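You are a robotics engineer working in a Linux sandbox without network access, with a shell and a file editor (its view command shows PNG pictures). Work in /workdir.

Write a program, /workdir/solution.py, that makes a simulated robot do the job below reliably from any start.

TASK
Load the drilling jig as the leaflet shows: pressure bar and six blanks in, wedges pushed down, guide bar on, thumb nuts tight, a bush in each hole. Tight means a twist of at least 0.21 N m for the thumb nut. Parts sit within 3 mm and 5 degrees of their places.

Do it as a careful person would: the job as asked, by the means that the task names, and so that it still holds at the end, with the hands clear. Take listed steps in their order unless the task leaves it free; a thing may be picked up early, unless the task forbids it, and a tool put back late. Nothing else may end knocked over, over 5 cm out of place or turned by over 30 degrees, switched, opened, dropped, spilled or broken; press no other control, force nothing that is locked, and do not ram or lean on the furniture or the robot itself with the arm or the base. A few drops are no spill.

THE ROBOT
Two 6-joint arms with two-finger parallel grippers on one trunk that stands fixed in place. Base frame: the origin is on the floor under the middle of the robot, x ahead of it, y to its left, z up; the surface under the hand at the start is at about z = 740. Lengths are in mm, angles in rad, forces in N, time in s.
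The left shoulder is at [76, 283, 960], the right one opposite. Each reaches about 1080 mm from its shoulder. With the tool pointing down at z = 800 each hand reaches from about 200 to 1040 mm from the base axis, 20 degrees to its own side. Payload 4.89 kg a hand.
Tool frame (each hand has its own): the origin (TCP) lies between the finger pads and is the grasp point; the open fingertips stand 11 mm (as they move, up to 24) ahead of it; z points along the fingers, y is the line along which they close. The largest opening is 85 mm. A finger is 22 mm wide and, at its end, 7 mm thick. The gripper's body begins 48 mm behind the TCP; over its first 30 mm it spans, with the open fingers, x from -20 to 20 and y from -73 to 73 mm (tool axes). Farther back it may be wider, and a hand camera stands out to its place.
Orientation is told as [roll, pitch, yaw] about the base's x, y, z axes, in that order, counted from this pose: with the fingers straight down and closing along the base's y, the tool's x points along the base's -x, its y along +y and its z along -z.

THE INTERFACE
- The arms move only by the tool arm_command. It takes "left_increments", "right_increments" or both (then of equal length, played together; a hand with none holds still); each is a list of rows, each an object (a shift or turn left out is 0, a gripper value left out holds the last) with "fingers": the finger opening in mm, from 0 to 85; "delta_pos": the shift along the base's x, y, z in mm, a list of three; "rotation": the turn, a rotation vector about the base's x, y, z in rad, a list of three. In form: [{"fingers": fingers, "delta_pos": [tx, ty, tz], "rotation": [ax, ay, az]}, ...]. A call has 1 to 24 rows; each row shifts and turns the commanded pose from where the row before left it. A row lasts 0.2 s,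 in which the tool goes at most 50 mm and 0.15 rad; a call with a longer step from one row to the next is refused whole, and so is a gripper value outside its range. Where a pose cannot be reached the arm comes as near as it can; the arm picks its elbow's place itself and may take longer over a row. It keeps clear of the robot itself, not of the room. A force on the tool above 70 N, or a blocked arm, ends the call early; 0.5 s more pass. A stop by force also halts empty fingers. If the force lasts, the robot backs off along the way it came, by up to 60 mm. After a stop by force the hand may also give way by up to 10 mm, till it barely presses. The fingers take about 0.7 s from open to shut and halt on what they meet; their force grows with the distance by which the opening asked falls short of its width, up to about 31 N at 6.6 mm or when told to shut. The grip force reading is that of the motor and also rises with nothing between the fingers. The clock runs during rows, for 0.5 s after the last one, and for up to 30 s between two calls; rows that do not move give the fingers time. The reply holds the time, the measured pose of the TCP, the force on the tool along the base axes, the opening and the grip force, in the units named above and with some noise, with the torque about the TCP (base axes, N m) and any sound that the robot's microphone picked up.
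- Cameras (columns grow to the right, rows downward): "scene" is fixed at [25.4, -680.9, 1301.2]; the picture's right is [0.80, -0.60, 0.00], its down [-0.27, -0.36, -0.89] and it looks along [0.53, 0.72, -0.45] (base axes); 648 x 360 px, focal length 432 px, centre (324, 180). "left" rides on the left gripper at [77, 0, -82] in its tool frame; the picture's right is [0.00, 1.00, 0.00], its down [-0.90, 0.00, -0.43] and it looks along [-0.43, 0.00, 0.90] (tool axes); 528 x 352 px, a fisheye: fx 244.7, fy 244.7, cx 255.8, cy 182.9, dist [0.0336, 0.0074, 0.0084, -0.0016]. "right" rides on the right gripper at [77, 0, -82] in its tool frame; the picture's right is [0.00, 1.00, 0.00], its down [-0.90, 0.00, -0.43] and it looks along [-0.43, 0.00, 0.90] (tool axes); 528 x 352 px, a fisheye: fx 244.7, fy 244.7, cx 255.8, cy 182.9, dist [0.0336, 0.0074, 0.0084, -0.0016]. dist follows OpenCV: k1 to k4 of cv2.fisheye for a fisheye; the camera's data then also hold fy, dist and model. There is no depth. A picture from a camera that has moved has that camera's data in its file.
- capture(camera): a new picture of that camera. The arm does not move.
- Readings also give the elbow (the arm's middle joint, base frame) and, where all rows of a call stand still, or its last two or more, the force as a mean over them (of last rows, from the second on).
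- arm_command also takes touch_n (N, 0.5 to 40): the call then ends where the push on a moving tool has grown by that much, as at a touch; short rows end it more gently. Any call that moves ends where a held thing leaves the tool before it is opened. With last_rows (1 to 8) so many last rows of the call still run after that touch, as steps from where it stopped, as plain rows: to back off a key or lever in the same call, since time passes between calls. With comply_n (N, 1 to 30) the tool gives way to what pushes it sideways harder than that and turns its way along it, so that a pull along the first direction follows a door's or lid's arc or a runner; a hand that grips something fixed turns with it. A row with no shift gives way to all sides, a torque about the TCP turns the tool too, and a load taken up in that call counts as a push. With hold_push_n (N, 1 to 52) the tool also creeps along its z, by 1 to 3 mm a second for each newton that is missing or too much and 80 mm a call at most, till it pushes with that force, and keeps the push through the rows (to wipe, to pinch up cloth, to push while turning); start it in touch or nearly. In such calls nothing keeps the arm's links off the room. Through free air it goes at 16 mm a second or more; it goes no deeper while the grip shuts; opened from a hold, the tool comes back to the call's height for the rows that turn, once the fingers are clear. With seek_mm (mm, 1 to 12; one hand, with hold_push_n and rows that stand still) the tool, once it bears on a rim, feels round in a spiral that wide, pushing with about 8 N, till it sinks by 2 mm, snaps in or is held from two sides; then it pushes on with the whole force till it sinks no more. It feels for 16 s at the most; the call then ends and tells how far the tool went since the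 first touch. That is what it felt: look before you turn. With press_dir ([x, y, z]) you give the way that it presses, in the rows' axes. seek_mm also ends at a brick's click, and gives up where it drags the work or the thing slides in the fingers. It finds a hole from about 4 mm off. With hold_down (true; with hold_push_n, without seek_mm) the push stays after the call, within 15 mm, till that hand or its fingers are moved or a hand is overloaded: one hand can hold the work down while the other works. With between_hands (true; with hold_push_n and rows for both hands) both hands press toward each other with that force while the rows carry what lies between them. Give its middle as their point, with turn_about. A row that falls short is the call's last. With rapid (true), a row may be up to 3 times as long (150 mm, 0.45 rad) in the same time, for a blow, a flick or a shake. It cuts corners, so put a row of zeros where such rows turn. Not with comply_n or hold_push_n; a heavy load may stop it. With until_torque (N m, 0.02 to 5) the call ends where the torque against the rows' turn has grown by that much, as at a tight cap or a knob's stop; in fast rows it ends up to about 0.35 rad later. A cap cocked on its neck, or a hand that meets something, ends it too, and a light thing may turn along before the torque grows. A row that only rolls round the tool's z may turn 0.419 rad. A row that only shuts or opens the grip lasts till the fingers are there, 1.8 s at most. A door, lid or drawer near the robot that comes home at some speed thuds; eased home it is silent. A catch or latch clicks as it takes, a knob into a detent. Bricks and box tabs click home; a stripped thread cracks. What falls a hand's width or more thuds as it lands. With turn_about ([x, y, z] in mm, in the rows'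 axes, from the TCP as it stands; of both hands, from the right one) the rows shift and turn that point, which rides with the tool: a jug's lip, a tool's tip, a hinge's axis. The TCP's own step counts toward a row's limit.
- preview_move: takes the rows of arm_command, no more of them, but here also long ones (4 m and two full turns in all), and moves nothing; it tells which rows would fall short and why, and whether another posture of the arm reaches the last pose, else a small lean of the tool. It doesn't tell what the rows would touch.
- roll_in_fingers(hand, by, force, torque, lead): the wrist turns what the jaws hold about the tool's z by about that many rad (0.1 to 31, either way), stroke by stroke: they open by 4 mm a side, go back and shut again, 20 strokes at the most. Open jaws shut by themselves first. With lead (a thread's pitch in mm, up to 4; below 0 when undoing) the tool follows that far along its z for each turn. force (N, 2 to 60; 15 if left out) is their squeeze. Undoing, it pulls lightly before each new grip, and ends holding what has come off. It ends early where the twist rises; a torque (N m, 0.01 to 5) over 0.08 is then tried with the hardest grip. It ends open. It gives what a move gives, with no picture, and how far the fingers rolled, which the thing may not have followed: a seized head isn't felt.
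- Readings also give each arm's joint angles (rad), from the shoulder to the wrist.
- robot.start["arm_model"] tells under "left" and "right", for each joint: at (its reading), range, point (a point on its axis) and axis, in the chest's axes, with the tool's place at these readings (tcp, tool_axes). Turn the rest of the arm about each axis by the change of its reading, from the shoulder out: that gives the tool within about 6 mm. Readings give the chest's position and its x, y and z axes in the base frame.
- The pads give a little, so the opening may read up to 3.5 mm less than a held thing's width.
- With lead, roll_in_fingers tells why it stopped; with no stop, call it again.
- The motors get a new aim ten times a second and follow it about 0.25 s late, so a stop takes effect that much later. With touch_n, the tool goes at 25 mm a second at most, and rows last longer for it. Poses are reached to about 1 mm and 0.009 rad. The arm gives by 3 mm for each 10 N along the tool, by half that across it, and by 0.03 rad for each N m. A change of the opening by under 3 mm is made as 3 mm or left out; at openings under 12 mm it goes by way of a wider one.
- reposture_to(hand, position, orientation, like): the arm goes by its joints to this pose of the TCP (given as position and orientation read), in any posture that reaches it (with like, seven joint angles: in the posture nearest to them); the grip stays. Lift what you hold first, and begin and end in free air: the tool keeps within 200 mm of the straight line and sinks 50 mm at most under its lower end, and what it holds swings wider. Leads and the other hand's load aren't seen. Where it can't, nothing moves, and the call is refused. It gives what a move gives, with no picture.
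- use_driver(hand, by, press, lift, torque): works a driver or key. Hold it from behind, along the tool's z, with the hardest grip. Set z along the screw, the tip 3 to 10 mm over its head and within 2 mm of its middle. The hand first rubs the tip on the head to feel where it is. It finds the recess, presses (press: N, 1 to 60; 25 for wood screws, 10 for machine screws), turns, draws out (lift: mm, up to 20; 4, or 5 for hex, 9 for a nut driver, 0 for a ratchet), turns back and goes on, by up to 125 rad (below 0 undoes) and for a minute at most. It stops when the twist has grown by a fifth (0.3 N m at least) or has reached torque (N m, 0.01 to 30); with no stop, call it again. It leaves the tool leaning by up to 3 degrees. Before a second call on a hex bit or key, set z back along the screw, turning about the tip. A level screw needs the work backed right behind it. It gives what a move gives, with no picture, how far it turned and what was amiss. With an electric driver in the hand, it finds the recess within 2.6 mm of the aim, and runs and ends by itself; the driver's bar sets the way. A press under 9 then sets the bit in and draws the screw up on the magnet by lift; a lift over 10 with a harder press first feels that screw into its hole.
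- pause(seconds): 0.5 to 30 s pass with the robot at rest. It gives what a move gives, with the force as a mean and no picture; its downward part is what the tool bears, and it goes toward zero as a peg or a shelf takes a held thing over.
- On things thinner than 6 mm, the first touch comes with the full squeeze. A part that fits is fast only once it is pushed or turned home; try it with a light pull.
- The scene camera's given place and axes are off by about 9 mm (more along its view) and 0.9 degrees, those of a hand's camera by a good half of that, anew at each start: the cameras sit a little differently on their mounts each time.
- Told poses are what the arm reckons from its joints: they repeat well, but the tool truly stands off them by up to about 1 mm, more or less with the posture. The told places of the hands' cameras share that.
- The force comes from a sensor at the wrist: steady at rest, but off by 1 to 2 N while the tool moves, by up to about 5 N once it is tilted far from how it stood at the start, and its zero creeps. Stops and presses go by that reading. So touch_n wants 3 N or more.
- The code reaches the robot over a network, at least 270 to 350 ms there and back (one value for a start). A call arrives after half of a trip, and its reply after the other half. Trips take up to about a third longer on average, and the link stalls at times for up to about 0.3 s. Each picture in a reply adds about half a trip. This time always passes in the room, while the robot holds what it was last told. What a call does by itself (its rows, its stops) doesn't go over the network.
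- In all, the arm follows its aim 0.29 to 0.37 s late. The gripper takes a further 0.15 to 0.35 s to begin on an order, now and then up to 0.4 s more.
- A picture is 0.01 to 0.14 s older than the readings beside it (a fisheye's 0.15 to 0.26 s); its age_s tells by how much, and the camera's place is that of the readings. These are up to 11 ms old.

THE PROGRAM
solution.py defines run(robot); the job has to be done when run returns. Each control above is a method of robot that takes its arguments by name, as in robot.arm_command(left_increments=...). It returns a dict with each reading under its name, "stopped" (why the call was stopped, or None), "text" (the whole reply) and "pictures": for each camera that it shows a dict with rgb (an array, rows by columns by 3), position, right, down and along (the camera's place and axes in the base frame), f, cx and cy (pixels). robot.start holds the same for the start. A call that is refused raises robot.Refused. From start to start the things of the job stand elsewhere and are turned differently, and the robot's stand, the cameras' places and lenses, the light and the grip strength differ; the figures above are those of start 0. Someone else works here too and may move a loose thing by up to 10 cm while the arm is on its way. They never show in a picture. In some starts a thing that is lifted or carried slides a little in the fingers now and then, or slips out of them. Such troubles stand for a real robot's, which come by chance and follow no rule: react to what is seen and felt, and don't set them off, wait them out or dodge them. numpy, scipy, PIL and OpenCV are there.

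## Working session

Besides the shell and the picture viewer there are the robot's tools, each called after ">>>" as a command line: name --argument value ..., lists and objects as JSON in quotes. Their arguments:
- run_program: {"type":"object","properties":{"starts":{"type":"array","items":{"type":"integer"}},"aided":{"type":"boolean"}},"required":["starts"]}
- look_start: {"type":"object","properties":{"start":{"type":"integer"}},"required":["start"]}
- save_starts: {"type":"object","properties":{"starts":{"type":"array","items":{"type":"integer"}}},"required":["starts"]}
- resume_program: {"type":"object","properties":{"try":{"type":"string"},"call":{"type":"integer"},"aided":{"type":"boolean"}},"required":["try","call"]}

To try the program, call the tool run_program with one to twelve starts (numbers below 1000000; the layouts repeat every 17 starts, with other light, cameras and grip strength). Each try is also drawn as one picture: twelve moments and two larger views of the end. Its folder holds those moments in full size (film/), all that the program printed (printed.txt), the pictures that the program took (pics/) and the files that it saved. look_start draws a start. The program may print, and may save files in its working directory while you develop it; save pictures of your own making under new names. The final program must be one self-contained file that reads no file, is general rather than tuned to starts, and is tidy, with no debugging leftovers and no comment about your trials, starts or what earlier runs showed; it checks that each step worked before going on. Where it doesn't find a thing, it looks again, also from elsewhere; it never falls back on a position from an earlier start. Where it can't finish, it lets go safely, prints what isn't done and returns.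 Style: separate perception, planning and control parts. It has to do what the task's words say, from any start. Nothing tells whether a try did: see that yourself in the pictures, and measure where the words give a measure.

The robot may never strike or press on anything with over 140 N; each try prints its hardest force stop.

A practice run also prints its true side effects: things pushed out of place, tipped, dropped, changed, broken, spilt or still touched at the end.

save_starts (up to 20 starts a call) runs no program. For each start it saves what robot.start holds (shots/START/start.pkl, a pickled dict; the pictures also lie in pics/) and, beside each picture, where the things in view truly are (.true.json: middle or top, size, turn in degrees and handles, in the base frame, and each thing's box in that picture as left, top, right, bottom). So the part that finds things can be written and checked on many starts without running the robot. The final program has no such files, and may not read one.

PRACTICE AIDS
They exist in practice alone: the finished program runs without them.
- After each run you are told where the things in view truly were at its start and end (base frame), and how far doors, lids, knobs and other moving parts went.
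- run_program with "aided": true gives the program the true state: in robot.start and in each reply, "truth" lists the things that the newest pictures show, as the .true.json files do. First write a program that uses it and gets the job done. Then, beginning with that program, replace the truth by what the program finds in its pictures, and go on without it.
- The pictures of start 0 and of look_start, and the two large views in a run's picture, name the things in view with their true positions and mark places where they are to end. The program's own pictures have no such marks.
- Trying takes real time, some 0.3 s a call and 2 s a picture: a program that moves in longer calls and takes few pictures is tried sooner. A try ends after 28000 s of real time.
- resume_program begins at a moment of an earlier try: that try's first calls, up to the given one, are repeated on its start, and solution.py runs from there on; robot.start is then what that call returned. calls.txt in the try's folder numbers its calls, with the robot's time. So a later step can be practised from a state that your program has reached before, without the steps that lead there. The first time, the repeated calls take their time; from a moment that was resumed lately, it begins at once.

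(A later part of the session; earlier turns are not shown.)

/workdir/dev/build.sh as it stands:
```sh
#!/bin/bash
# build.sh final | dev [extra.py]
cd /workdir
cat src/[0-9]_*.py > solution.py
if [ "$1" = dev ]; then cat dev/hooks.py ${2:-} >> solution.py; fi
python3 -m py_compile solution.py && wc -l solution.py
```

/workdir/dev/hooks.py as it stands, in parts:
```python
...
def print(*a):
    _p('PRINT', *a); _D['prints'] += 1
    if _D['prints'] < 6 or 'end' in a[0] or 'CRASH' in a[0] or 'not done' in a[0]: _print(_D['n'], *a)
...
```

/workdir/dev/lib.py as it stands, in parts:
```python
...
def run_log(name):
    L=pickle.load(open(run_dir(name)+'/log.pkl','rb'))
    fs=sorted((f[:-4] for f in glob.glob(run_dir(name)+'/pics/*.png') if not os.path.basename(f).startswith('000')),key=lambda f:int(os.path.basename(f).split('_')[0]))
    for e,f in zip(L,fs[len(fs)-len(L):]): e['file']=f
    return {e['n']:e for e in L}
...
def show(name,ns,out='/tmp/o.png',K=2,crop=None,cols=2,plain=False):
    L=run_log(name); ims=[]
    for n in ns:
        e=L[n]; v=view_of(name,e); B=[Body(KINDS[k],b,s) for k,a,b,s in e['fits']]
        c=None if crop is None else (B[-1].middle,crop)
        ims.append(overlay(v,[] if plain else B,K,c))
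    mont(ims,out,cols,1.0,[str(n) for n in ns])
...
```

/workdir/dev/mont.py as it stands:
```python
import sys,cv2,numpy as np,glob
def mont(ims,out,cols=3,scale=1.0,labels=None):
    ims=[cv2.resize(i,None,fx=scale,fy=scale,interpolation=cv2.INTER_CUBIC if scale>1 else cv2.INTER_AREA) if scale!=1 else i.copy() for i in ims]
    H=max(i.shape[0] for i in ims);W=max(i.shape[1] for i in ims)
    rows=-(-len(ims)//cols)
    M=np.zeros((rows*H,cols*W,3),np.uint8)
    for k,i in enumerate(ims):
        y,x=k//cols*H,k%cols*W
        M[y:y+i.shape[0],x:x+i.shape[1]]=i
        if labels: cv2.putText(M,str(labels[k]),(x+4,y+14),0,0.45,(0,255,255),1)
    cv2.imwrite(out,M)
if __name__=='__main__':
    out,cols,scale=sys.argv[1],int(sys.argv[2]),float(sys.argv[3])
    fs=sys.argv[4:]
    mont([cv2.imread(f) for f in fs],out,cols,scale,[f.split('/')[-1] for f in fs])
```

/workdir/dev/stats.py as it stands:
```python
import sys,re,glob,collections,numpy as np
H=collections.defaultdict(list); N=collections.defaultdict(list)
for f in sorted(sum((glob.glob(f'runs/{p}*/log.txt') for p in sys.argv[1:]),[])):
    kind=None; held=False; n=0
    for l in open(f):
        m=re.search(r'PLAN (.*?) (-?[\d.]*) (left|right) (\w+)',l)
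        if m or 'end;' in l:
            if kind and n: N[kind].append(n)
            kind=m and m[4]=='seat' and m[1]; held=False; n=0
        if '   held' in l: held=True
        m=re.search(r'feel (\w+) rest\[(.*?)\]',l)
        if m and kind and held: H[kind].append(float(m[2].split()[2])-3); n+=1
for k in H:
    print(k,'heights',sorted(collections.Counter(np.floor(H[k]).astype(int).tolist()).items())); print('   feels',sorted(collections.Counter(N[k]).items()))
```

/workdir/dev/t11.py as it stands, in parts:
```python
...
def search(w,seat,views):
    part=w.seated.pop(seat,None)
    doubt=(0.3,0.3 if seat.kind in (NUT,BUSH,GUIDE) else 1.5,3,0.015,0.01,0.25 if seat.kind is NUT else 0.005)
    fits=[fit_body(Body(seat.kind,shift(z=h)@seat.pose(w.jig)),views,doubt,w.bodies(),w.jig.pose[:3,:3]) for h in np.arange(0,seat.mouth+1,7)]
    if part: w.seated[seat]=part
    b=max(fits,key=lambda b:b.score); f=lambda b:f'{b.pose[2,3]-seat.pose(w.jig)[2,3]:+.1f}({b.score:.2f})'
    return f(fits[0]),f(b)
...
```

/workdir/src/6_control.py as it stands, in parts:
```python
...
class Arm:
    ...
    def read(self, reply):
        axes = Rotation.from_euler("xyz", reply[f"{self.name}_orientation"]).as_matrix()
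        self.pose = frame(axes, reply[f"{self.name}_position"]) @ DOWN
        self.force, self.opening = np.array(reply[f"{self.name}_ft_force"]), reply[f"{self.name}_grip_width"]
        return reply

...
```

```bash
cd /workdir; grep -v "stops so far" runs/044_start50/log.txt | grep -E "guide" | head -8 | cut -c1-220; python3 - <<'EOF'
exec(open('/workdir/dev/lib.py').read())
L=run_log('044_start50'); ns=[n for n in L if 218<n<229]; print(ns)
show('044_start50',ns,K=2,cols=1)
EOF
```

```text
[41 85s] found guide bar 0.81[ 619. -150.]z1
[206 535s] PLAN guide bar 0 right seat from [ 619.  -149.7  748. ] cost 1.4 0.5 0.4 yaw 2>90 slant 0>0 open 44 40
[209 543s]    fit1 guide bar 0.98 d[-0.   0.3  0. ] r[0. 0. 0.] err[-0.1  0.6  0. ] tilt0
[221 569s] found guide bar 0.84[ 619. -153.]z1
[221 569s] PLAN guide bar 0 right seat from [ 619.1 -153.1  748. ] cost 0.0 1.0 0.4 yaw 3>90 slant 0>0 open 40 40
[223 576s]    fit1 guide bar 0.98 d[0.3 0.1 0. ] r[ 0.  0. -0.] err[0.4 1.  0. ] tilt0
[225 582s] PRINT trouble: the fingers met something over the guide bar
[225 582s] PLAN guide bar 0 right seat from [ 619.4 -153.   748. ] cost 0.0 0.9 0.4 yaw 3>90 slant 0>0 open 40 40
[219, 221, 223, 228]
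```

```bash
cd /workdir; grep -v "stops so far" runs/044_start50/log.txt | sed -n '/^\[206/,/^\[225/p' | cut -c1-220
```

```text
[206 535s] PLAN guide bar 0 right seat from [ 619.  -149.7  748. ] cost 1.4 0.5 0.4 yaw 2>90 slant 0>0 open 44 40
[209 543s]    fit1 guide bar 0.98 d[-0.   0.3  0. ] r[0. 0. 0.] err[-0.1  0.6  0. ] tilt0
[211 548s]    feel False rest[0.3 0.1 0.6] rot[0.3 0.2 0.1] F[ 0.  -0.2  0.2] w44.4
[213 552s]    ! arm_command stopped in row 6 (right hand): the held thing left the tool; the commanded pose is now the measured one []
[213 552s] PRINT trouble: the right arm did not arrive: stopped in row 6 (right hand): the held thing left the tool; the commanded pose is now the measured one
[221 569s] found guide bar 0.84[ 619. -153.]z1
[221 569s]    foreign False [ 619.1 -153.1  748. ]
[221 569s] PLAN guide bar 0 right seat from [ 619.1 -153.1  748. ] cost 0.0 1.0 0.4 yaw 3>90 slant 0>0 open 40 40
[223 576s]    fit1 guide bar 0.98 d[0.3 0.1 0. ] r[ 0.  0. -0.] err[0.4 1.  0. ] tilt0
[225 582s]    feel True rest[-0.1 -0.5 12.1] rot[0.1 0.1 0. ] F[-0.2 -0.2  0.2] w39.6
```

View /tmp/o.png

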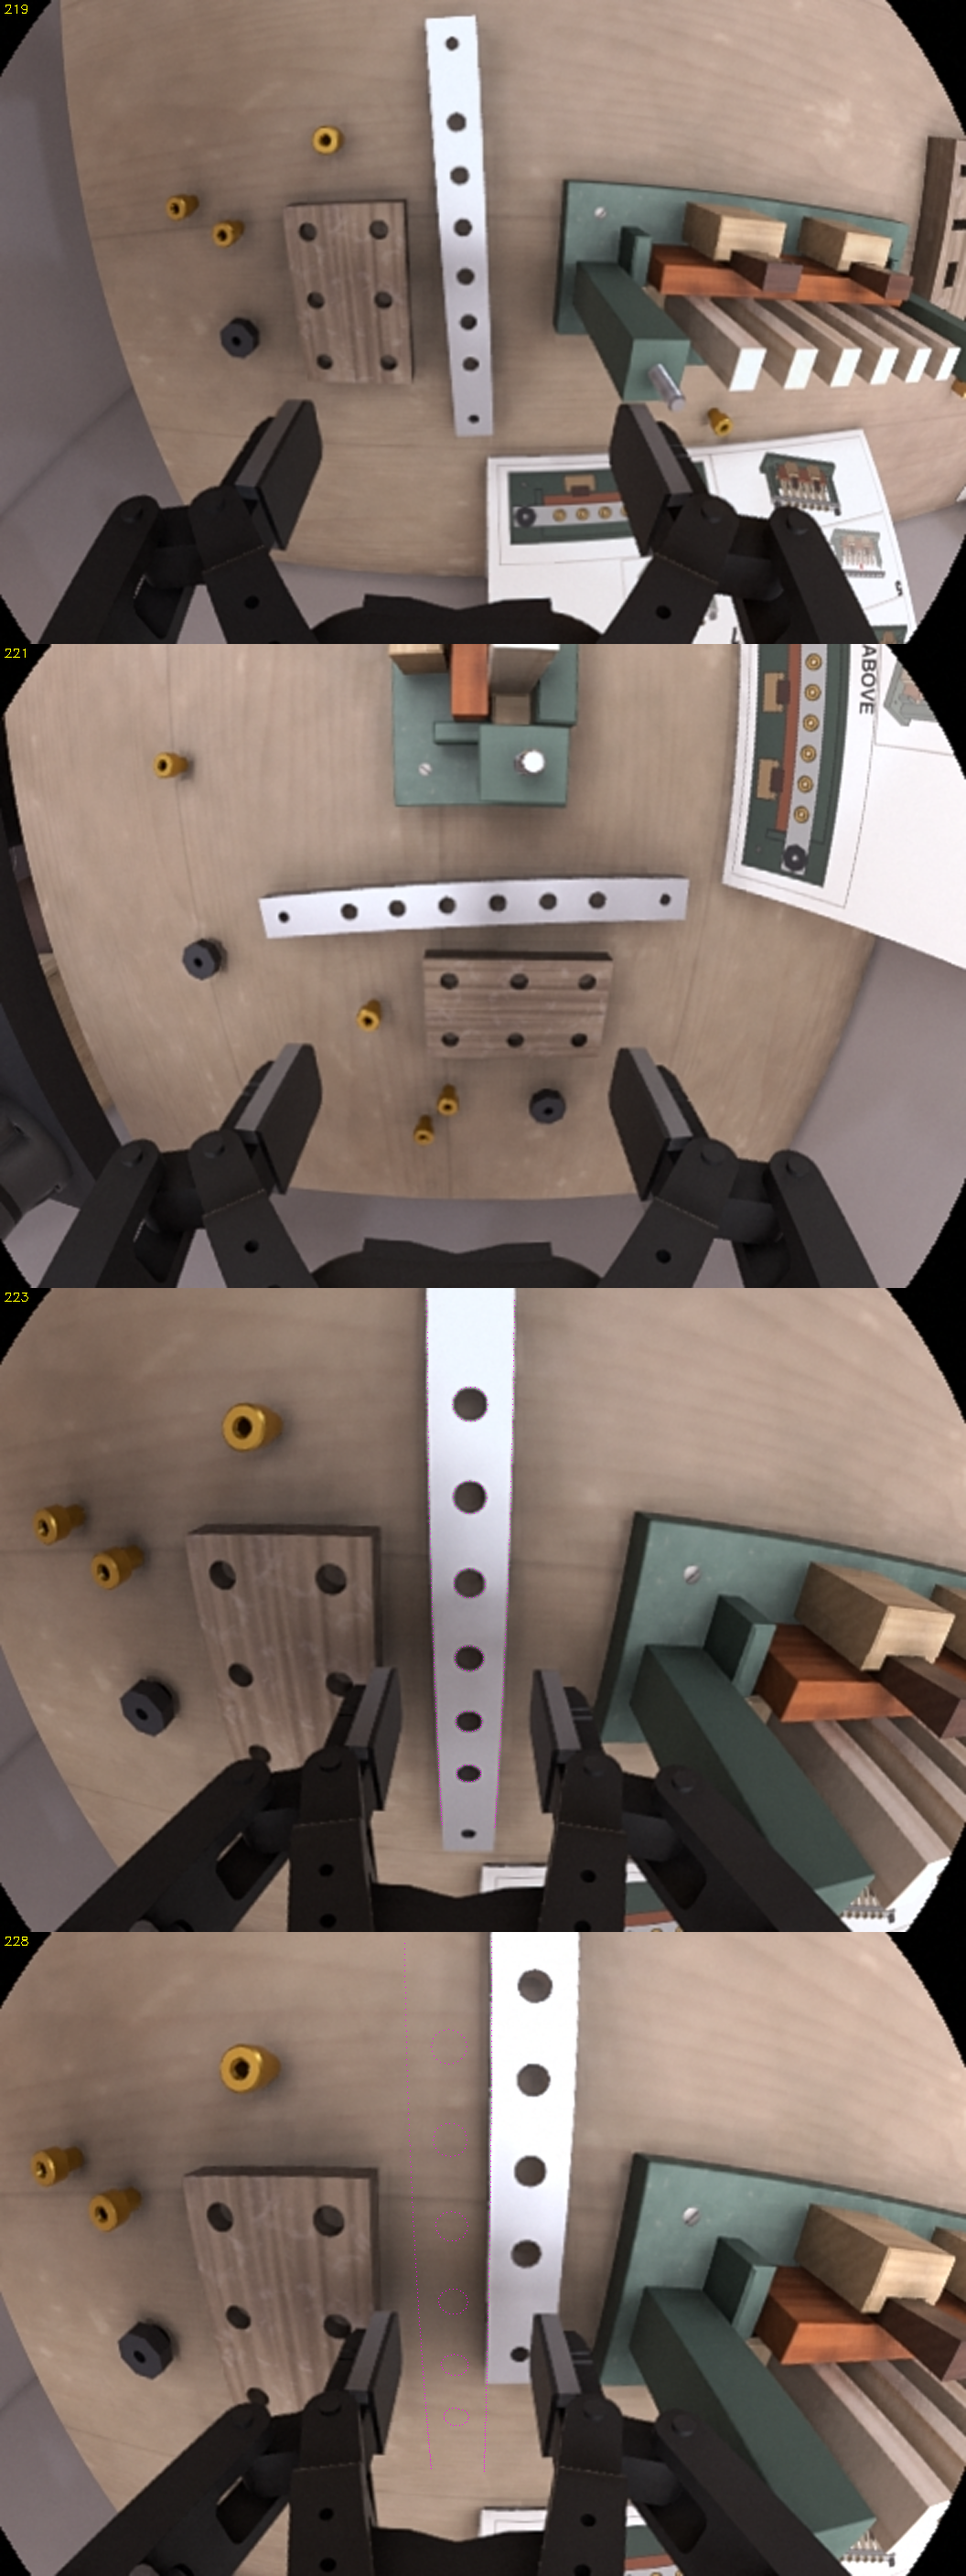

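```bash
cd /workdir; dev/build.sh dev
```

```text
1868 solution.py
```

>>> run_program --starts '[78,67,57,58,59,60,69,70]' --aided true

```text
start 78: the program ran to its end; ended at 1411 s after 422 calls; force stops 0; side effects: none; picture: runs/048_start78/film.png
truly, at the start (base frame, mm): pressure bar middle [537.0, 9.0, 765.0], turned -90.0 degrees; guide bar middle [463.0, -41.0, 748.0], turned -88.0 degrees; slat blank middle [493.0, 292.0, 806.0], turned -91.0 degrees; slat blank middle [541.0, 291.0, 806.0], turned -91.0 degrees; slat blank middle [589.0, 290.0, 806.0], turned -91.0 degrees; slat blank middle [637.0, 289.0, 806.0], turned -91.0 degrees; slat blank middle [587.0, 234.0, 806.0], turned -91.0 degrees; slat blank middle [635.0, 233.0, 806.0], turned -91.0 degrees; clamping wedge middle [491.0, 236.0, 786.0], turned -91.0 degrees; clamping wedge middle [539.0, 235.0, 786.0], turned -91.0 degrees; drill bush middle [645.0, -188.0, 753.0], turned -32.0 degrees; drill bush middle [810.0, -335.0, 753.0], turned -68.0 degrees; drill bush middle [815.0, -163.0, 753.0], turned 162.0 degrees; drill bush middle [708.0, 29.0, 753.0], turned -37.0 degrees; drill bush middle [718.0, -187.0, 753.0], turned -160.0 degrees; thumb nut middle [469.0, -404.0, 750.0], turned 64.0 degrees
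truly, at the end (base frame, mm): pressure bar middle [617.0, 19.0, 785.0], turned -90.0 degrees; guide bar middle [639.0, 21.0, 888.0], turned -90.0 degrees; slat blank middle [638.0, 3.0, 820.0], turned -90.0 degrees; slat blank middle [638.0, 37.0, 820.0], turned -90.0 degrees; slat blank middle [638.0, 71.0, 820.0], turned -90.0 degrees; slat blank middle [638.0, 105.0, 820.0], turned -90.0 degrees; slat blank middle [638.0, -31.0, 820.0], turned -90.0 degrees; slat blank middle [638.0, -65.0, 820.0], turned -90.0 degrees; clamping wedge middle [603.0, -32.0, 806.0], turned -90.0 degrees; clamping wedge middle [603.0, 71.0, 806.0], turned -90.0 degrees; drill bush middle [639.0, 37.0, 894.0], turned -14.0 degrees; drill bush middle [639.0, -65.0, 894.0], turned 35.0 degrees; drill bush middle [639.0, -30.0, 895.0], turned 172.0 degrees; drill bush middle [639.0, 71.0, 894.0], turned 137.0 degrees; drill bush middle [639.0, 106.0, 894.0], turned 42.0 degrees; drill bush middle [639.0, 3.0, 894.0], turned -120.0 degrees
422 end; cpu 80 seated 18

start 67: the program ran to its end; ended at 1257 s after 373 calls; force stops 0; side effects: none; picture: runs/048_start67/film.png
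truly, at the start (base frame, mm): pressure bar middle [405.0, 60.0, 765.0], turned 8.0 degrees; guide bar middle [619.0, -150.0, 748.0], turned 2.0 degrees; slat blank middle [503.0, 335.0, 806.0], turned -81.0 degrees; slat blank middle [550.0, 342.0, 806.0], turned -81.0 degrees; slat blank middle [598.0, 350.0, 806.0], turned -81.0 degrees; slat blank middle [645.0, 357.0, 806.0], turned -81.0 degrees; slat blank middle [606.0, 294.0, 806.0], turned -81.0 degrees; slat blank middle [654.0, 302.0, 806.0], turned -81.0 degrees; clamping wedge middle [511.0, 279.0, 786.0], turned -81.0 degrees; clamping wedge middle [559.0, 287.0, 786.0], turned -81.0 degrees; drill bush middle [600.0, -323.0, 753.0], turned 177.0 degrees; drill bush middle [542.0, -240.0, 753.0], turned -57.0 degrees; drill bush middle [763.0, 71.0, 753.0], turned -116.0 degrees; drill bush middle [406.0, -44.0, 753.0], turned 160.0 degrees; drill bush middle [578.0, -360.0, 753.0], turned 112.0 degrees; drill bush middle [758.0, -305.0, 753.0], turned -21.0 degrees
truly, at the end (base frame, mm): pressure bar middle [617.0, 70.0, 785.0], turned 90.0 degrees; guide bar middle [639.0, 70.0, 888.0], turned 90.0 degrees; slat blank middle [638.0, -15.0, 820.0], turned -90.0 degrees; slat blank middle [638.0, 121.0, 820.0], turned -90.0 degrees; slat blank middle [638.0, 155.0, 820.0], turned -90.0 degrees; slat blank middle [638.0, 87.0, 820.0], turned -90.0 degrees; slat blank middle [638.0, 19.0, 820.0], turned -90.0 degrees; slat blank middle [638.0, 53.0, 820.0], turned -90.0 degrees; clamping wedge middle [603.0, 19.0, 806.0], turned -90.0 degrees; clamping wedge middle [603.0, 121.0, 806.0], turned -90.0 degrees; drill bush middle [638.0, 20.0, 894.0], turned -134.0 degrees; drill bush middle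 [639.0, 87.0, 894.0], turned 41.0 degrees; drill bush middle [639.0, 155.0, 894.0], turned -126.0 degrees; drill bush middle [638.0, 121.0, 894.0], turned 168.0 degrees; drill bush middle [638.0, 54.0, 894.0], turned 122.0 degrees; drill bush middle [638.0, -14.0, 894.0], turned 29.0 degrees
373 end; cpu 74 seated 18

start 57: the program ran to its end; ended at 1194 s after 367 calls; force stops 0; side effects: none; picture: runs/048_start57/film.png
truly, at the start (base frame, mm): pressure bar middle [592.0, -36.0, 765.0], turned -100.0 degrees; guide bar middle [671.0, -231.0, 748.0], turned -2.0 degrees; slat blank middle [582.0, 225.0, 806.0], turned -72.0 degrees; slat blank middle [628.0, 240.0, 806.0], turned -72.0 degrees; slat blank middle [673.0, 255.0, 806.0], turned -72.0 degrees; slat blank middle [719.0, 270.0, 806.0], turned -72.0 degrees; slat blank middle [691.0, 202.0, 806.0], turned -72.0 degrees; slat blank middle [736.0, 217.0, 806.0], turned -72.0 degrees; clamping wedge middle [600.0, 172.0, 786.0], turned -72.0 degrees; clamping wedge middle [645.0, 187.0, 786.0], turned -72.0 degrees; drill bush middle [661.0, -466.0, 753.0], turned -134.0 degrees; drill bush middle [539.0, -289.0, 753.0], turned 147.0 degrees; drill bush middle [795.0, -28.0, 753.0], turned 62.0 degrees; drill bush middle [593.0, -307.0, 753.0], turned 96.0 degrees; drill bush middle [382.0, -177.0, 753.0], turned 178.0 degrees; drill bush middle [789.0, -148.0, 753.0], turned 160.0 degrees
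truly, at the end (base frame, mm): pressure bar middle [667.0, -30.0, 785.0], turned -90.0 degrees; guide bar middle [689.0, -31.0, 888.0], turned 90.0 degrees; slat blank middle [688.0, -47.0, 820.0], turned -90.0 degrees; slat blank middle [688.0, -13.0, 820.0], turned -90.0 degrees; slat blank middle [688.0, 21.0, 820.0], turned -90.0 degrees; slat blank middle [688.0, 55.0, 820.0], turned -90.0 degrees; slat blank middle [688.0, -115.0, 820.0], turned -90.0 degrees; slat blank middle [688.0, -81.0, 820.0], turned -90.0 degrees; clamping wedge middle [653.0, -81.0, 806.0], turned -90.0 degrees; clamping wedge middle [653.0, 20.0, 806.0], turned -90.0 degrees; drill bush middle [688.0, -82.0, 894.0], turned 139.0 degrees; drill bush middle [689.0, 20.0, 894.0], turned -135.0 degrees; drill bush middle [689.0, 54.0, 894.0], turned 43.0 degrees; drill bush middle [689.0, -116.0, 894.0], turned 147.0 degrees; drill bush middle [688.0, -48.0, 894.0], turned -151.0 degrees; drill bush middle [689.0, -14.0, 894.0], turned 129.0 degrees
367 end; cpu 74 seated 18

start 58: the program ran to its end; ended at 1340 s after 407 calls; force stops 0; side effects: none; picture: runs/048_start58/film.png
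truly, at the start (base frame, mm): pressure bar middle [464.0, 7.0, 765.0], turned -168.0 degrees; guide bar middle [623.0, -232.0, 748.0], turned -11.0 degrees; slat blank middle [511.0, 267.0, 806.0], turned -81.0 degrees; slat blank middle [558.0, 275.0, 806.0], turned -81.0 degrees; slat blank middle [605.0, 282.0, 806.0], turned -81.0 degrees; slat blank middle [653.0, 289.0, 806.0], turned -81.0 degrees; slat blank middle [614.0, 227.0, 806.0], turned -81.0 degrees; slat blank middle [661.0, 234.0, 806.0], turned -81.0 degrees; clamping wedge middle [519.0, 212.0, 786.0], turned -81.0 degrees; clamping wedge middle [567.0, 219.0, 786.0], turned -81.0 degrees; drill bush middle [765.0, 5.0, 753.0], turned 144.0 degrees; drill bush middle [506.0, -344.0, 753.0], turned 173.0 degrees; drill bush middle [802.0, -45.0, 753.0], turned -95.0 degrees; drill bush middle [600.0, -381.0, 753.0], turned 55.0 degrees; drill bush middle [867.0, -306.0, 753.0], turned -142.0 degrees; drill bush middle [579.0, -324.0, 753.0], turned -145.0 degrees
truly, at the end (base frame, mm): pressure bar middle [667.0, -31.0, 785.0], turned -90.0 degrees; guide bar middle [687.0, -29.0, 888.0], turned 90.0 degrees; slat blank middle [688.0, -115.0, 820.0], turned -90.0 degrees; slat blank middle [688.0, -81.0, 820.0], turned -90.0 degrees; slat blank middle [688.0, -13.0, 820.0], turned -90.0 degrees; slat blank middle [688.0, 55.0, 820.0], turned -90.0 degrees; slat blank middle [688.0, -47.0, 820.0], turned -90.0 degrees; slat blank middle [688.0, 21.0, 820.0], turned -90.0 degrees; clamping wedge middle [653.0, -81.0, 806.0], turned -90.0 degrees; clamping wedge middle [653.0, 21.0, 806.0], turned -90.0 degrees; drill bush middle [688.0, 56.0, 894.0], turned 77.0 degrees; drill bush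 middle [687.0, 22.0, 894.0], turned -125.0 degrees; drill bush middle [688.0, -12.0, 894.0], turned -37.0 degrees; drill bush middle [687.0, -80.0, 895.0], turned 108.0 degrees; drill bush middle [688.0, -114.0, 894.0], turned -57.0 degrees; drill bush middle [688.0, -46.0, 894.0], turned -26.0 degrees
235 trouble: the right hand does not hold the guide bar as it should
407 end; cpu 76 seated 18

start 59: the program ran to its end; ended at 1482 s after 461 calls; force stops 0; side effects: none; picture: runs/048_start59/film.png
truly, at the start (base frame, mm): pressure bar middle [493.0, 74.0, 765.0], turned -84.0 degrees; guide bar middle [608.0, -205.0, 748.0], turned 0.0 degrees; slat blank middle [475.0, 343.0, 806.0], turned -109.0 degrees; slat blank middle [520.0, 327.0, 806.0], turned -109.0 degrees; slat blank middle [566.0, 311.0, 806.0], turned -109.0 degrees; slat blank middle [611.0, 295.0, 806.0], turned -109.0 degrees; slat blank middle [547.0, 258.0, 806.0], turned -109.0 degrees; slat blank middle [592.0, 242.0, 806.0], turned -109.0 degrees; clamping wedge middle [457.0, 290.0, 786.0], turned -109.0 degrees; clamping wedge middle [502.0, 274.0, 786.0], turned -109.0 degrees; drill bush middle [481.0, -397.0, 753.0], turned 8.0 degrees; drill bush middle [626.0, -383.0, 753.0], turned 105.0 degrees; drill bush middle [396.0, -50.0, 753.0], turned 44.0 degrees; drill bush middle [552.0, -35.0, 748.0], turned 82.0 degrees; drill bush middle [528.0, -93.0, 753.0], turned -49.0 degrees; drill bush middle [369.0, -288.0, 753.0], turned 119.0 degrees
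truly, at the end (base frame, mm): pressure bar middle [617.0, 19.0, 785.0], turned -90.0 degrees; guide bar middle [638.0, 19.0, 888.0], turned 90.0 degrees; slat blank middle [638.0, -65.0, 820.0], turned -90.0 degrees; slat blank middle [638.0, 71.0, 820.0], turned -90.0 degrees; slat blank middle [638.0, 105.0, 820.0], turned -90.0 degrees; slat blank middle [638.0, 3.0, 820.0], turned -90.0 degrees; slat blank middle [638.0, 37.0, 820.0], turned -90.0 degrees; slat blank middle [638.0, -31.0, 820.0], turned -90.0 degrees; clamping wedge middle [603.0, -31.0, 806.0], turned -90.0 degrees; clamping wedge middle [603.0, 71.0, 806.0], turned -90.0 degrees; drill bush middle [638.0, 2.0, 894.0], turned 70.0 degrees; drill bush middle [638.0, -66.0, 894.0], turned 141.0 degrees; drill bush middle [638.0, 36.0, 894.0], turned 63.0 degrees; drill bush middle [639.0, 105.0, 894.0], turned 47.0 degrees; drill bush middle [638.0, 71.0, 895.0], turned -11.0 degrees; drill bush middle [638.0, -32.0, 894.0], turned 125.0 degrees
461 end; cpu 82 seated 18

start 60: the program ran to its end; ended at 1289 s after 374 calls; force stops 0; side effects: none; picture: runs/048_start60/film.png
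truly, at the start (base frame, mm): pressure bar middle [485.0, 97.0, 765.0], turned 7.0 degrees; guide bar middle [373.0, -162.0, 748.0], turned -67.0 degrees; slat blank middle [597.0, 225.0, 806.0], turned -87.0 degrees; slat blank middle [645.0, 227.0, 806.0], turned -87.0 degrees; slat blank middle [693.0, 229.0, 806.0], turned -87.0 degrees; slat blank middle [741.0, 231.0, 806.0], turned -87.0 degrees; slat blank middle [695.0, 173.0, 806.0], turned -87.0 degrees; slat blank middle [743.0, 175.0, 806.0], turned -87.0 degrees; clamping wedge middle [600.0, 169.0, 786.0], turned -87.0 degrees; clamping wedge middle [647.0, 171.0, 786.0], turned -87.0 degrees; drill bush middle [430.0, -374.0, 753.0], turned 40.0 degrees; drill bush middle [463.0, -453.0, 753.0], turned 29.0 degrees; drill bush middle [751.0, -72.0, 753.0], turned 170.0 degrees; drill bush middle [521.0, -237.0, 753.0], turned -27.0 degrees; drill bush middle [718.0, -113.0, 753.0], turned -117.0 degrees; drill bush middle [481.0, -377.0, 753.0], turned -81.0 degrees
truly, at the end (base frame, mm): pressure bar middle [617.0, -81.0, 785.0], turned 90.0 degrees; guide bar middle [638.0, -80.0, 888.0], turned -90.0 degrees; slat blank middle [638.0, -131.0, 820.0], turned -90.0 degrees; slat blank middle [638.0, 5.0, 820.0], turned -90.0 degrees; slat blank middle [638.0, -63.0, 820.0], turned -90.0 degrees; slat blank middle [638.0, -29.0, 820.0], turned -90.0 degrees; slat blank middle [638.0, -165.0, 820.0], turned -90.0 degrees; slat blank middle [638.0, -97.0, 820.0], turned -90.0 degrees; clamping wedge middle [603.0, -131.0, 806.0], turned -90.0 degrees; clamping wedge middle [603.0, -29.0, 806.0], turned -90.0 degrees; drill bush middle [638.0, -166.0, 894.0], turned 129.0 degrees; drill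 bush middle [638.0, -97.0, 894.0], turned 11.0 degrees; drill bush middle [637.0, -63.0, 894.0], turned -137.0 degrees; drill bush middle [638.0, 5.0, 894.0], turned 31.0 degrees; drill bush middle [637.0, -29.0, 894.0], turned 153.0 degrees; drill bush middle [638.0, -132.0, 894.0], turned 29.0 degrees
374 end; cpu 72 seated 18

start 69: the program ran to its end; ended at 1299 s after 391 calls; force stops 0; side effects: none; picture: runs/048_start69/film.png
truly, at the start (base frame, mm): pressure bar middle [596.0, -21.0, 765.0], turned -91.0 degrees; guide bar middle [509.0, -52.0, 748.0], turned 99.0 degrees; slat blank middle [507.0, 229.0, 806.0], turned -70.0 degrees; slat blank middle [552.0, 246.0, 806.0], turned -70.0 degrees; slat blank middle [597.0, 262.0, 806.0], turned -70.0 degrees; slat blank middle [642.0, 279.0, 806.0], turned -70.0 degrees; slat blank middle [616.0, 210.0, 806.0], turned -70.0 degrees; slat blank middle [661.0, 227.0, 806.0], turned -70.0 degrees; clamping wedge middle [526.0, 176.0, 786.0], turned -70.0 degrees; clamping wedge middle [571.0, 193.0, 786.0], turned -70.0 degrees; drill bush middle [604.0, -229.0, 753.0], turned -17.0 degrees; drill bush middle [823.0, -454.0, 753.0], turned -144.0 degrees; drill bush middle [803.0, -253.0, 748.0], turned -116.0 degrees; drill bush middle [494.0, -315.0, 753.0], turned 61.0 degrees; drill bush middle [839.0, 41.0, 753.0], turned -21.0 degrees; drill bush middle [546.0, -333.0, 753.0], turned -94.0 degrees
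truly, at the end (base frame, mm): pressure bar middle [717.0, -31.0, 785.0], turned -90.0 degrees; guide bar middle [739.0, -31.0, 888.0], turned 90.0 degrees; slat blank middle [738.0, -81.0, 820.0], turned -90.0 degrees; slat blank middle [738.0, -115.0, 820.0], turned -90.0 degrees; slat blank middle [738.0, -13.0, 820.0], turned -90.0 degrees; slat blank middle [738.0, 55.0, 820.0], turned -90.0 degrees; slat blank middle [738.0, 21.0, 820.0], turned -90.0 degrees; slat blank middle [738.0, -47.0, 820.0], turned -90.0 degrees; clamping wedge middle [703.0, 21.0, 806.0], turned -90.0 degrees; clamping wedge middle [703.0, -81.0, 806.0], turned -90.0 degrees; drill bush middle [739.0, 20.0, 894.0], turned 52.0 degrees; drill bush middle [738.0, -116.0, 894.0], turned -56.0 degrees; drill bush middle [739.0, 54.0, 894.0], turned -40.0 degrees; drill bush middle [738.0, -81.0, 894.0], turned 140.0 degrees; drill bush middle [739.0, -13.0, 894.0], turned 37.0 degrees; drill bush middle [738.0, -47.0, 894.0], turned -33.0 degrees
391 end; cpu 72 seated 18

start 70: the program ran to its end; ended at 1265 s after 369 calls; force stops 0; side effects: none; picture: runs/048_start70/film.png
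truly, at the start (base frame, mm): pressure bar middle [542.0, -80.0, 765.0], turned 41.0 degrees; guide bar middle [628.0, -287.0, 748.0], turned 178.0 degrees; slat blank middle [536.0, 120.0, 806.0], turned -61.0 degrees; slat blank middle [578.0, 143.0, 806.0], turned -61.0 degrees; slat blank middle [620.0, 167.0, 806.0], turned -61.0 degrees; slat blank middle [661.0, 190.0, 806.0], turned -61.0 degrees; slat blank middle [647.0, 118.0, 806.0], turned -61.0 degrees; slat blank middle [689.0, 141.0, 806.0], turned -61.0 degrees; clamping wedge middle [563.0, 71.0, 786.0], turned -61.0 degrees; clamping wedge middle [605.0, 94.0, 786.0], turned -61.0 degrees; drill bush middle [518.0, -218.0, 753.0], turned 158.0 degrees; drill bush middle [420.0, -360.0, 753.0], turned 153.0 degrees; drill bush middle [806.0, -524.0, 753.0], turned 44.0 degrees; drill bush middle [846.0, -206.0, 753.0], turned 27.0 degrees; drill bush middle [564.0, -392.0, 753.0], turned 63.0 degrees; drill bush middle [550.0, -463.0, 753.0], turned 161.0 degrees
truly, at the end (base frame, mm): pressure bar middle [717.0, -81.0, 785.0], turned 90.0 degrees; guide bar middle [738.0, -80.0, 888.0], turned -90.0 degrees; slat blank middle [738.0, -165.0, 820.0], turned -90.0 degrees; slat blank middle [738.0, -131.0, 820.0], turned -90.0 degrees; slat blank middle [738.0, -97.0, 820.0], turned -90.0 degrees; slat blank middle [738.0, 5.0, 820.0], turned -90.0 degrees; slat blank middle [738.0, -29.0, 820.0], turned -90.0 degrees; slat blank middle [738.0, -63.0, 820.0], turned -90.0 degrees; clamping wedge middle [703.0, -131.0, 806.0], turned -90.0 degrees; clamping wedge middle [703.0, -29.0, 806.0], turned -90.0 degrees; drill bush middle [739.0, 5.0, 894.0], turned -144.0 degrees; drill bush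 middle [738.0, -97.0, 894.0], turned -146.0 degrees; drill bush middle [739.0, -165.0, 894.0], turned -45.0 degrees; drill bush middle [738.0, -131.0, 894.0], turned 27.0 degrees; drill bush middle [738.0, -63.0, 894.0], turned 123.0 degrees; drill bush middle [739.0, -29.0, 894.0], turned -100.0 degrees
369 end; cpu 74 seated 18
```

View /workdir/runs/048_start78/film.png

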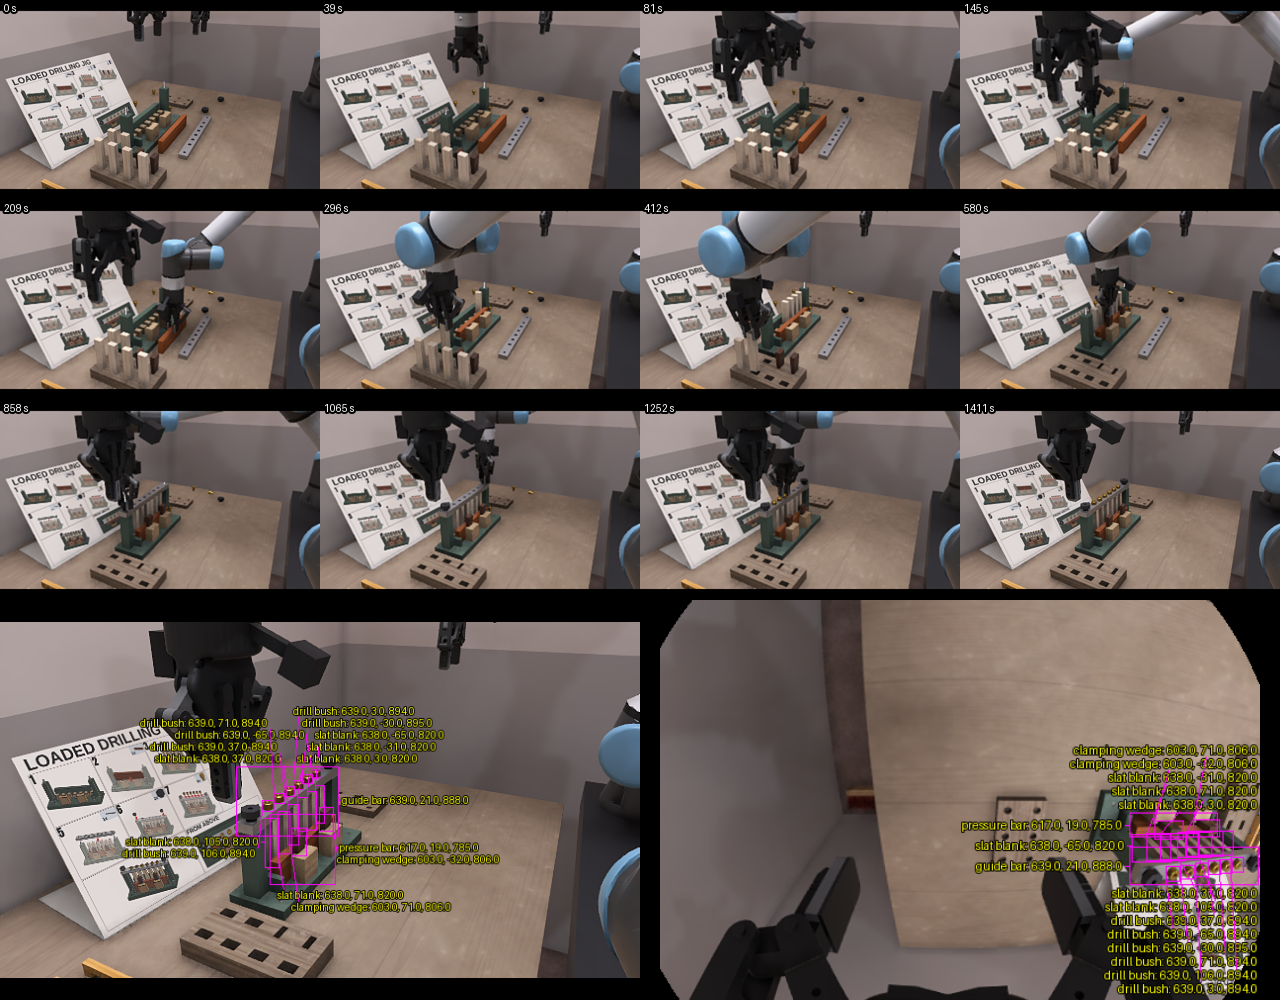

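```bash
cd /workdir; python3 dev/stats.py 048 | cut -c1-300; for d in runs/048*; do echo "== $d"; grep -E "PRINT tr|NOT SHOWN|CAUGHT|SLID|NOPLAN|in seat|put_aside|drag|short|foreign True" $d/log.txt | cut -c1-170; done
```

```text
pressure bar heights [(-4, 13), (-3, 5), (-1, 1), (0, 4), (1, 1)]
   feels [(3, 8)]
blank heights [(-4, 2), (-3, 1), (-2, 13), (-1, 32), (0, 16), (1, 1), (28, 1)]
   feels [(1, 39), (3, 9)]
wedge heights [(-1, 5), (0, 9), (1, 1), (4, 27), (5, 5), (7, 1)]
   feels [(1, 8), (5, 8)]
guide bar heights [(-1, 5), (0, 3)]
   feels [(1, 8)]
thumb nut heights [(-3, 8), (7, 9), (8, 2), (9, 4), (10, 1)]
   feels [(1, 12), (3, 4)]
bush heights [(0, 20), (1, 27), (4, 2), (9, 3), (10, 7), (11, 7), (12, 11), (13, 2), (14, 1)]
   feels [(1, 16), (2, 32)]
== runs/048_start57
[50 127s]    held pressure bar 0.85 w17.9 F[-0.6 -0.1 -0.8] T[ 2. -8.  0.] SLID d[0.  0.  2.9] r[0. 0. 0.] err[-0.2 -1.3 -3.3] tilt1
== runs/048_start58
[41 82s] PLAN bush  right put_aside from [765.5   5.3 753. ] cost 0.0 0.1 0.1 yaw -0>-30 slant 0>0 open 32 28
[82 209s]    held blank 0.73 w22.9 F[ 0.2 -0.3 -0.1] T[1. 4. 1.] SLID d[0.  0.  3.6] r[0. 0. 0.] err[-0.2 -0.9 -0.1] tilt0
[145 356s]    held blank 0.81 w22.9 F[ 0.5 -0.3  0.2] T[ 4. 10. -3.] SLID d[0.  0.  2.8] r[0. 0. 0.] err[-0.3 -0.4  0.5] tilt0
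[235 581s] PRINT trouble: the right hand does not hold the guide bar as it should
[243 598s]    in seat []
[404 1331s]    NOT SHOWN pressure bar 0
== runs/048_start59
[50 135s]    in seat []
[50 135s] PLAN bush  right put_aside from [552.4 -35.3 748.7] cost 0.8 0.2 0.1 yaw 0>0 slant 0>0 open 32 28
[153 382s]    held blank 0.66 w22.9 F[-0.1  0.2  0.6] T[-4. -1.  1.] SLID d[-0.  0.  0.] r[0.  2.2 0. ] err[-0.6 -1.8  0.7] tilt0
[292 1058s] PLAN bush  right put_aside from [ 560.  -480.   748.7] cost 0.7 0.3 0.4 yaw -0>0 slant 32>45 open 32 28
[381 1279s]    in seat []
[381 1279s] PLAN bush  right put_aside from [ 443.5 -237.5  748.7] cost 0.9 0.2 0.5 yaw 32>0 slant 25>52 open 32 28
[427 1395s]    NOT SHOWN bush 85
[433 1408s]    NOT SHOWN bush 85
[440 1426s]    in seat [(array([638.3, -65.3, 897.4]), 0.78)]
== runs/048_start60
== runs/048_start67
[221 554s]    in seat []
[269 852s]    CAUGHT True
== runs/048_start69
[46 126s]    in seat []
[46 126s] PLAN bush  right put_aside from [ 803.3 -253.1  748.7] cost 1.1 1.0 0.5 yaw -35>-30 slant 27>52 open 32 28
[148 371s]    held blank 0.73 w22.7 F[0.2 0.2 0.4] T[-2.  4.  2.] SLID d[0.  0.  4.2] r[0. 0. 0.] err[ 0.  -0.6  1.7] tilt0
[263 674s]    CAUGHT True
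== runs/048_start70
[262 841s]    CAUGHT True
== runs/048_start78
[48 132s]    in seat []
[48 132s] PLAN bush  right put_aside from [708.9  28.5 753. ] cost 0.0 0.1 0.1 yaw 0>-10 slant 0>0 open 32 28
[61 163s] PLAN bush  right put_aside from [697.  -85.5 748.7] cost 1.1 0.2 0.1 yaw -5>-0 slant 10>0 open 32 28
[84 217s]    held pressure bar 0.89 w18.0 F[-0.3 -0.5 -0.8] T[ 8. -4.  2.] SLID d[0.  0.  3.3] r[0. 0. 0.] err[ 0.4 -0.5 -3.3] tilt1
[278 723s]    CAUGHT True
[317 1144s] PLAN bush  right put_aside from [ 540.  -480.   748.7] cost 0.8 0.4 0.2 yaw 0>-20 slant 46>31 open 32 28
```

```bash
cd /workdir; grep -hE "fit[13] pressure bar" runs/048*/log.txt | cut -c1-140; sed -n '/^\[404/,$p' runs/048_start58/log.txt | grep -E "pressure|NOT" | cut -c1-200; python3 - <<'EOF'
import re,glob,collections,numpy as np
S=collections.defaultdict(list)
for f in glob.glob('/workdir/runs/04[48]*/log.txt'):
    for l in open(f):
        m=re.search(r'(fit1|fit3|held|fixture) ([a-z ]+?) (\d\.\d\d)',l)
        if m: S[m[1],m[2]].append(float(m[3]))
        m=re.search(r'calibrated \d (\d\.\d\d)',l)
        if m: S['cal',''].append(float(m[1]))
        m=re.search(r'   jig (\d\.\d\d)',l)
        if m: S['jig',''].append(float(m[1]))
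        if 'racked' in l:
            for k,s in re.findall(r'([bw])(\d\.\d\d)',l): S['racked',k].append(float(s))
for k,v in sorted(S.items()): print(k,len(v),np.sort(v)[:8],np.median(v))
EOF
```

```text
[43 113s]    fit1 pressure bar 0.91 d[-0. -0.  0.] r[ 0.   0.  -0.1] err[-0.5 -0.2  0. ] tilt0
[58 147s]    fit1 pressure bar 0.92 d[-0.7 -0.6 -1. ] r[-0.1 -0.6 -0.1] err[ 0.3 -0.4 -1.1] tilt0
[365 1186s]    fit3 pressure bar 0.79 d[-1.   0.2  0. ] r[-0.8 -0.1  0.1] err[0.7 0.  0.1] tilt1
[57 150s]    fit1 pressure bar 0.88 d[0.3 0.6 0. ] r[ 0.  0. -0.] err[0.3 1.1 0. ] tilt0
[72 185s]    fit1 pressure bar 0.92 d[-0.7 -0.7 -1.3] r[-0.   0.7  0.2] err[ 0.3  1.2 -1.8] tilt0
[404 1331s]    fit3 pressure bar 0.75 d[ 1.1 -1.   0.4] r[-0.8 -0.1  0.1] err[0.7 1.4 0.2] tilt1
[405 1331s]    fit1 pressure bar 0.75 d[ 0.3 -0.3  0. ] r[-0.6 -0.1 -0.1] err[ 0.4  2.  -0.1] tilt1
[65 172s]    fit1 pressure bar 0.74 d[0.  0.4 0. ] r[ 0.   0.  -0.1] err[-0.3  0.8  0. ] tilt0
[80 207s]    fit1 pressure bar 0.90 d[-0.8 -0.2 -1.1] r[0.2 0.4 0.1] err[-0.3  0.3 -1.9] tilt0
[459 1473s]    fit3 pressure bar 0.77 d[-0.7 -0.2  0.1] r[-1.  -0.2  0.2] err[ 0.2  0.4 -0.6] tilt1
[43 121s]    fit1 pressure bar 0.91 d[0.2 0.1 0. ] r[ 0.   0.  -0.3] err[-0.7  0.4  0. ] tilt0
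[58 158s]    fit1 pressure bar 0.91 d[-1.  -0.  -1.3] r[0.1 0.4 0.1] err[-1.  -0.2 -2.2] tilt0
[372 1280s]    fit3 pressure bar 0.81 d[ 0.7 -0.2  0.1] r[-1.1 -0.  -0.2] err[-0.2  0.2 -0.5] tilt1
[43 118s]    fit1 pressure bar 0.86 d[1.3 0.3 0. ] r[ 0.   0.  -0.2] err[1. 1. 0.] tilt0
[58 153s]    fit1 pressure bar 0.94 d[ 0.2 -0.3 -1.2] r[0.  0.4 0.1] err[-0.4 -0.1 -2.1] tilt0
[371 1248s]    fit3 pressure bar 0.83 d[-0.4 -0.5 -0.4] r[-0.9 -0.2 -0.1] err[ 0.4 -0.2 -1.2] tilt1
[62 167s]    fit1 pressure bar 0.82 d[-1.1  1.4  0. ] r[ 0.   0.  -0.2] err[-1.3  1.   0. ] tilt0
[77 202s]    fit1 pressure bar 0.90 d[-0.6 -0.3 -1. ] r[-0.1  0.6  0.1] err[-0.5  1.4 -1.7] tilt0
[389 1290s]    fit3 pressure bar 0.80 d[-0.3 -0.4  0. ] r[-1.  -0.1  0. ] err[ 0.5  0.8 -0.4] tilt1
[43 120s]    fit1 pressure bar 0.85 d[-0.6  0.4  0. ] r[ 0.   0.  -0.1] err[-0.6  0.6  0. ] tilt0
[58 156s]    fit1 pressure bar 0.93 d[-0.2 -0.6 -1.2] r[-0.1  0.6 -0.1] err[ 0.1  0.7 -2.4] tilt0
[367 1256s]    fit3 pressure bar 0.81 d[ 0.2 -0.5 -0.2] r[-1.1 -0.3 -0.1] err[ 0.6 -0.  -1.2] tilt1
[77 202s]    fit1 pressure bar 0.87 d[-0.4 -0.3  0. ] r[0.  0.  0.2] err[-0.1  0.1  0. ] tilt0
[92 238s]    fit1 pressure bar 0.93 d[-0.   0.4 -0.8] r[ 0.1 -0.9 -0.1] err[ 0.2  0.7 -2. ] tilt0
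[420 1402s]    fit3 pressure bar 0.81 d[-0.1 -1.1  0.1] r[-0.9 -0.3 -0.1] err[ 1.3  0.3 -0.7] tilt1
[404 1331s]    fit3 pressure bar 0.75 d[ 1.1 -1.   0.4] r[-0.8 -0.1  0.1] err[0.7 1.4 0.2] tilt1
[404 1331s]    NOT SHOWN pressure bar 0
[405 1331s]    fit1 pressure bar 0.75 d[ 0.3 -0.3  0. ] r[-0.6 -0.1 -0.1] err[ 0.4  2.  -0.1] tilt1
('cal', '') 32 [0.51 0.53 0.53 0.55 0.55 0.55 0.56 0.56] 0.58
('fit1', 'blank') 192 [0.42 0.43 0.47 0.49 0.51 0.51 0.51 0.52] 0.73
('fit1', 'bush') 189 [0.01 0.01 0.02 0.52 0.58 0.6  0.62 0.63] 0.78
('fit1', 'guide bar') 289 [0.08 0.09 0.58 0.59 0.61 0.68 0.7  0.7 ] 0.86
('fit1', 'pressure bar') 33 [0.74 0.75 0.75 0.81 0.82 0.83 0.85 0.85] 0.91
('fit1', 'thumb nut') 62 [0.52 0.6  0.62 0.67 0.67 0.69 0.69 0.7 ] 0.77
('fit1', 'wedge') 32 [0.44 0.49 0.51 0.51 0.51 0.51 0.51 0.52] 0.575
('fit3', 'blank') 84 [0.52 0.57 0.58 0.59 0.6  0.61 0.61 0.61] 0.72
('fit3', 'bush') 101 [0. 0. 0. 0. 0. 0. 0. 0.] 0.81
('fit3', 'guide bar') 28 [0.09 0.09 0.09 0.09 0.1  0.11 0.11 0.12] 0.41000000000000003
('fit3', 'pressure bar') 14 [0.75 0.77 0.78 0.79 0.8  0.8  0.81 0.81] 0.81
('fit3', 'thumb nut') 28 [0.66 0.66 0.67 0.68 0.68 0.68 0.69 0.69] 0.715
('fit3', 'wedge') 28 [0.32 0.34 0.34 0.35 0.35 0.35 0.36 0.36] 0.39
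('fixture', 'bush board') 16 [0.62 0.64 0.64 0.66 0.66 0.66 0.67 0.67] 0.67
('fixture', 'jig') 16 [0.47 0.48 0.49 0.49 0.49 0.49 0.51 0.51] 0.51
('fixture', 'leaflet') 16 [0.62 0.62 0.64 0.66 0.67 0.7  0.71 0.71] 0.715
('fixture', 'rack') 16 [0.53 0.54 0.54 0.55 0.55 0.55 0.56 0.56] 0.56
('held', 'blank') 104 [0.54 0.55 0.58 0.58 0.61 0.61 0.62 0.62] 0.74
('held', 'bush') 107 [0.4  0.41 0.43 0.44 0.45 0.46 0.46 0.46] 0.55
('held', 'guide bar') 16 [0.69 0.79 0.8  0.85 0.86 0.87 0.88 0.89] 0.89
('held', 'pressure bar') 16 [0.79 0.79 0.8  0.81 0.83 0.84 0.84 0.85] 0.86
('held', 'thumb nut') 35 [0.35 0.42 0.47 0.53 0.57 0.57 0.59 0.59] 0.64
('held', 'wedge') 32 [0.44 0.45 0.46 0.46 0.48 0.48 0.49 0.5 ] 0.545
('jig', '') 280 [0.36 0.36 0.36 0.39 0.4  0.4  0.4  0.41] 0.53
('racked', 'b') 96 [0.34 0.35 0.37 0.38 0.38 0.38 0.38 0.39] 0.485
('racked', 'w') 32 [0.46 0.48 0.49 0.5  0.5  0.5  0.51 0.51] 0.54
```

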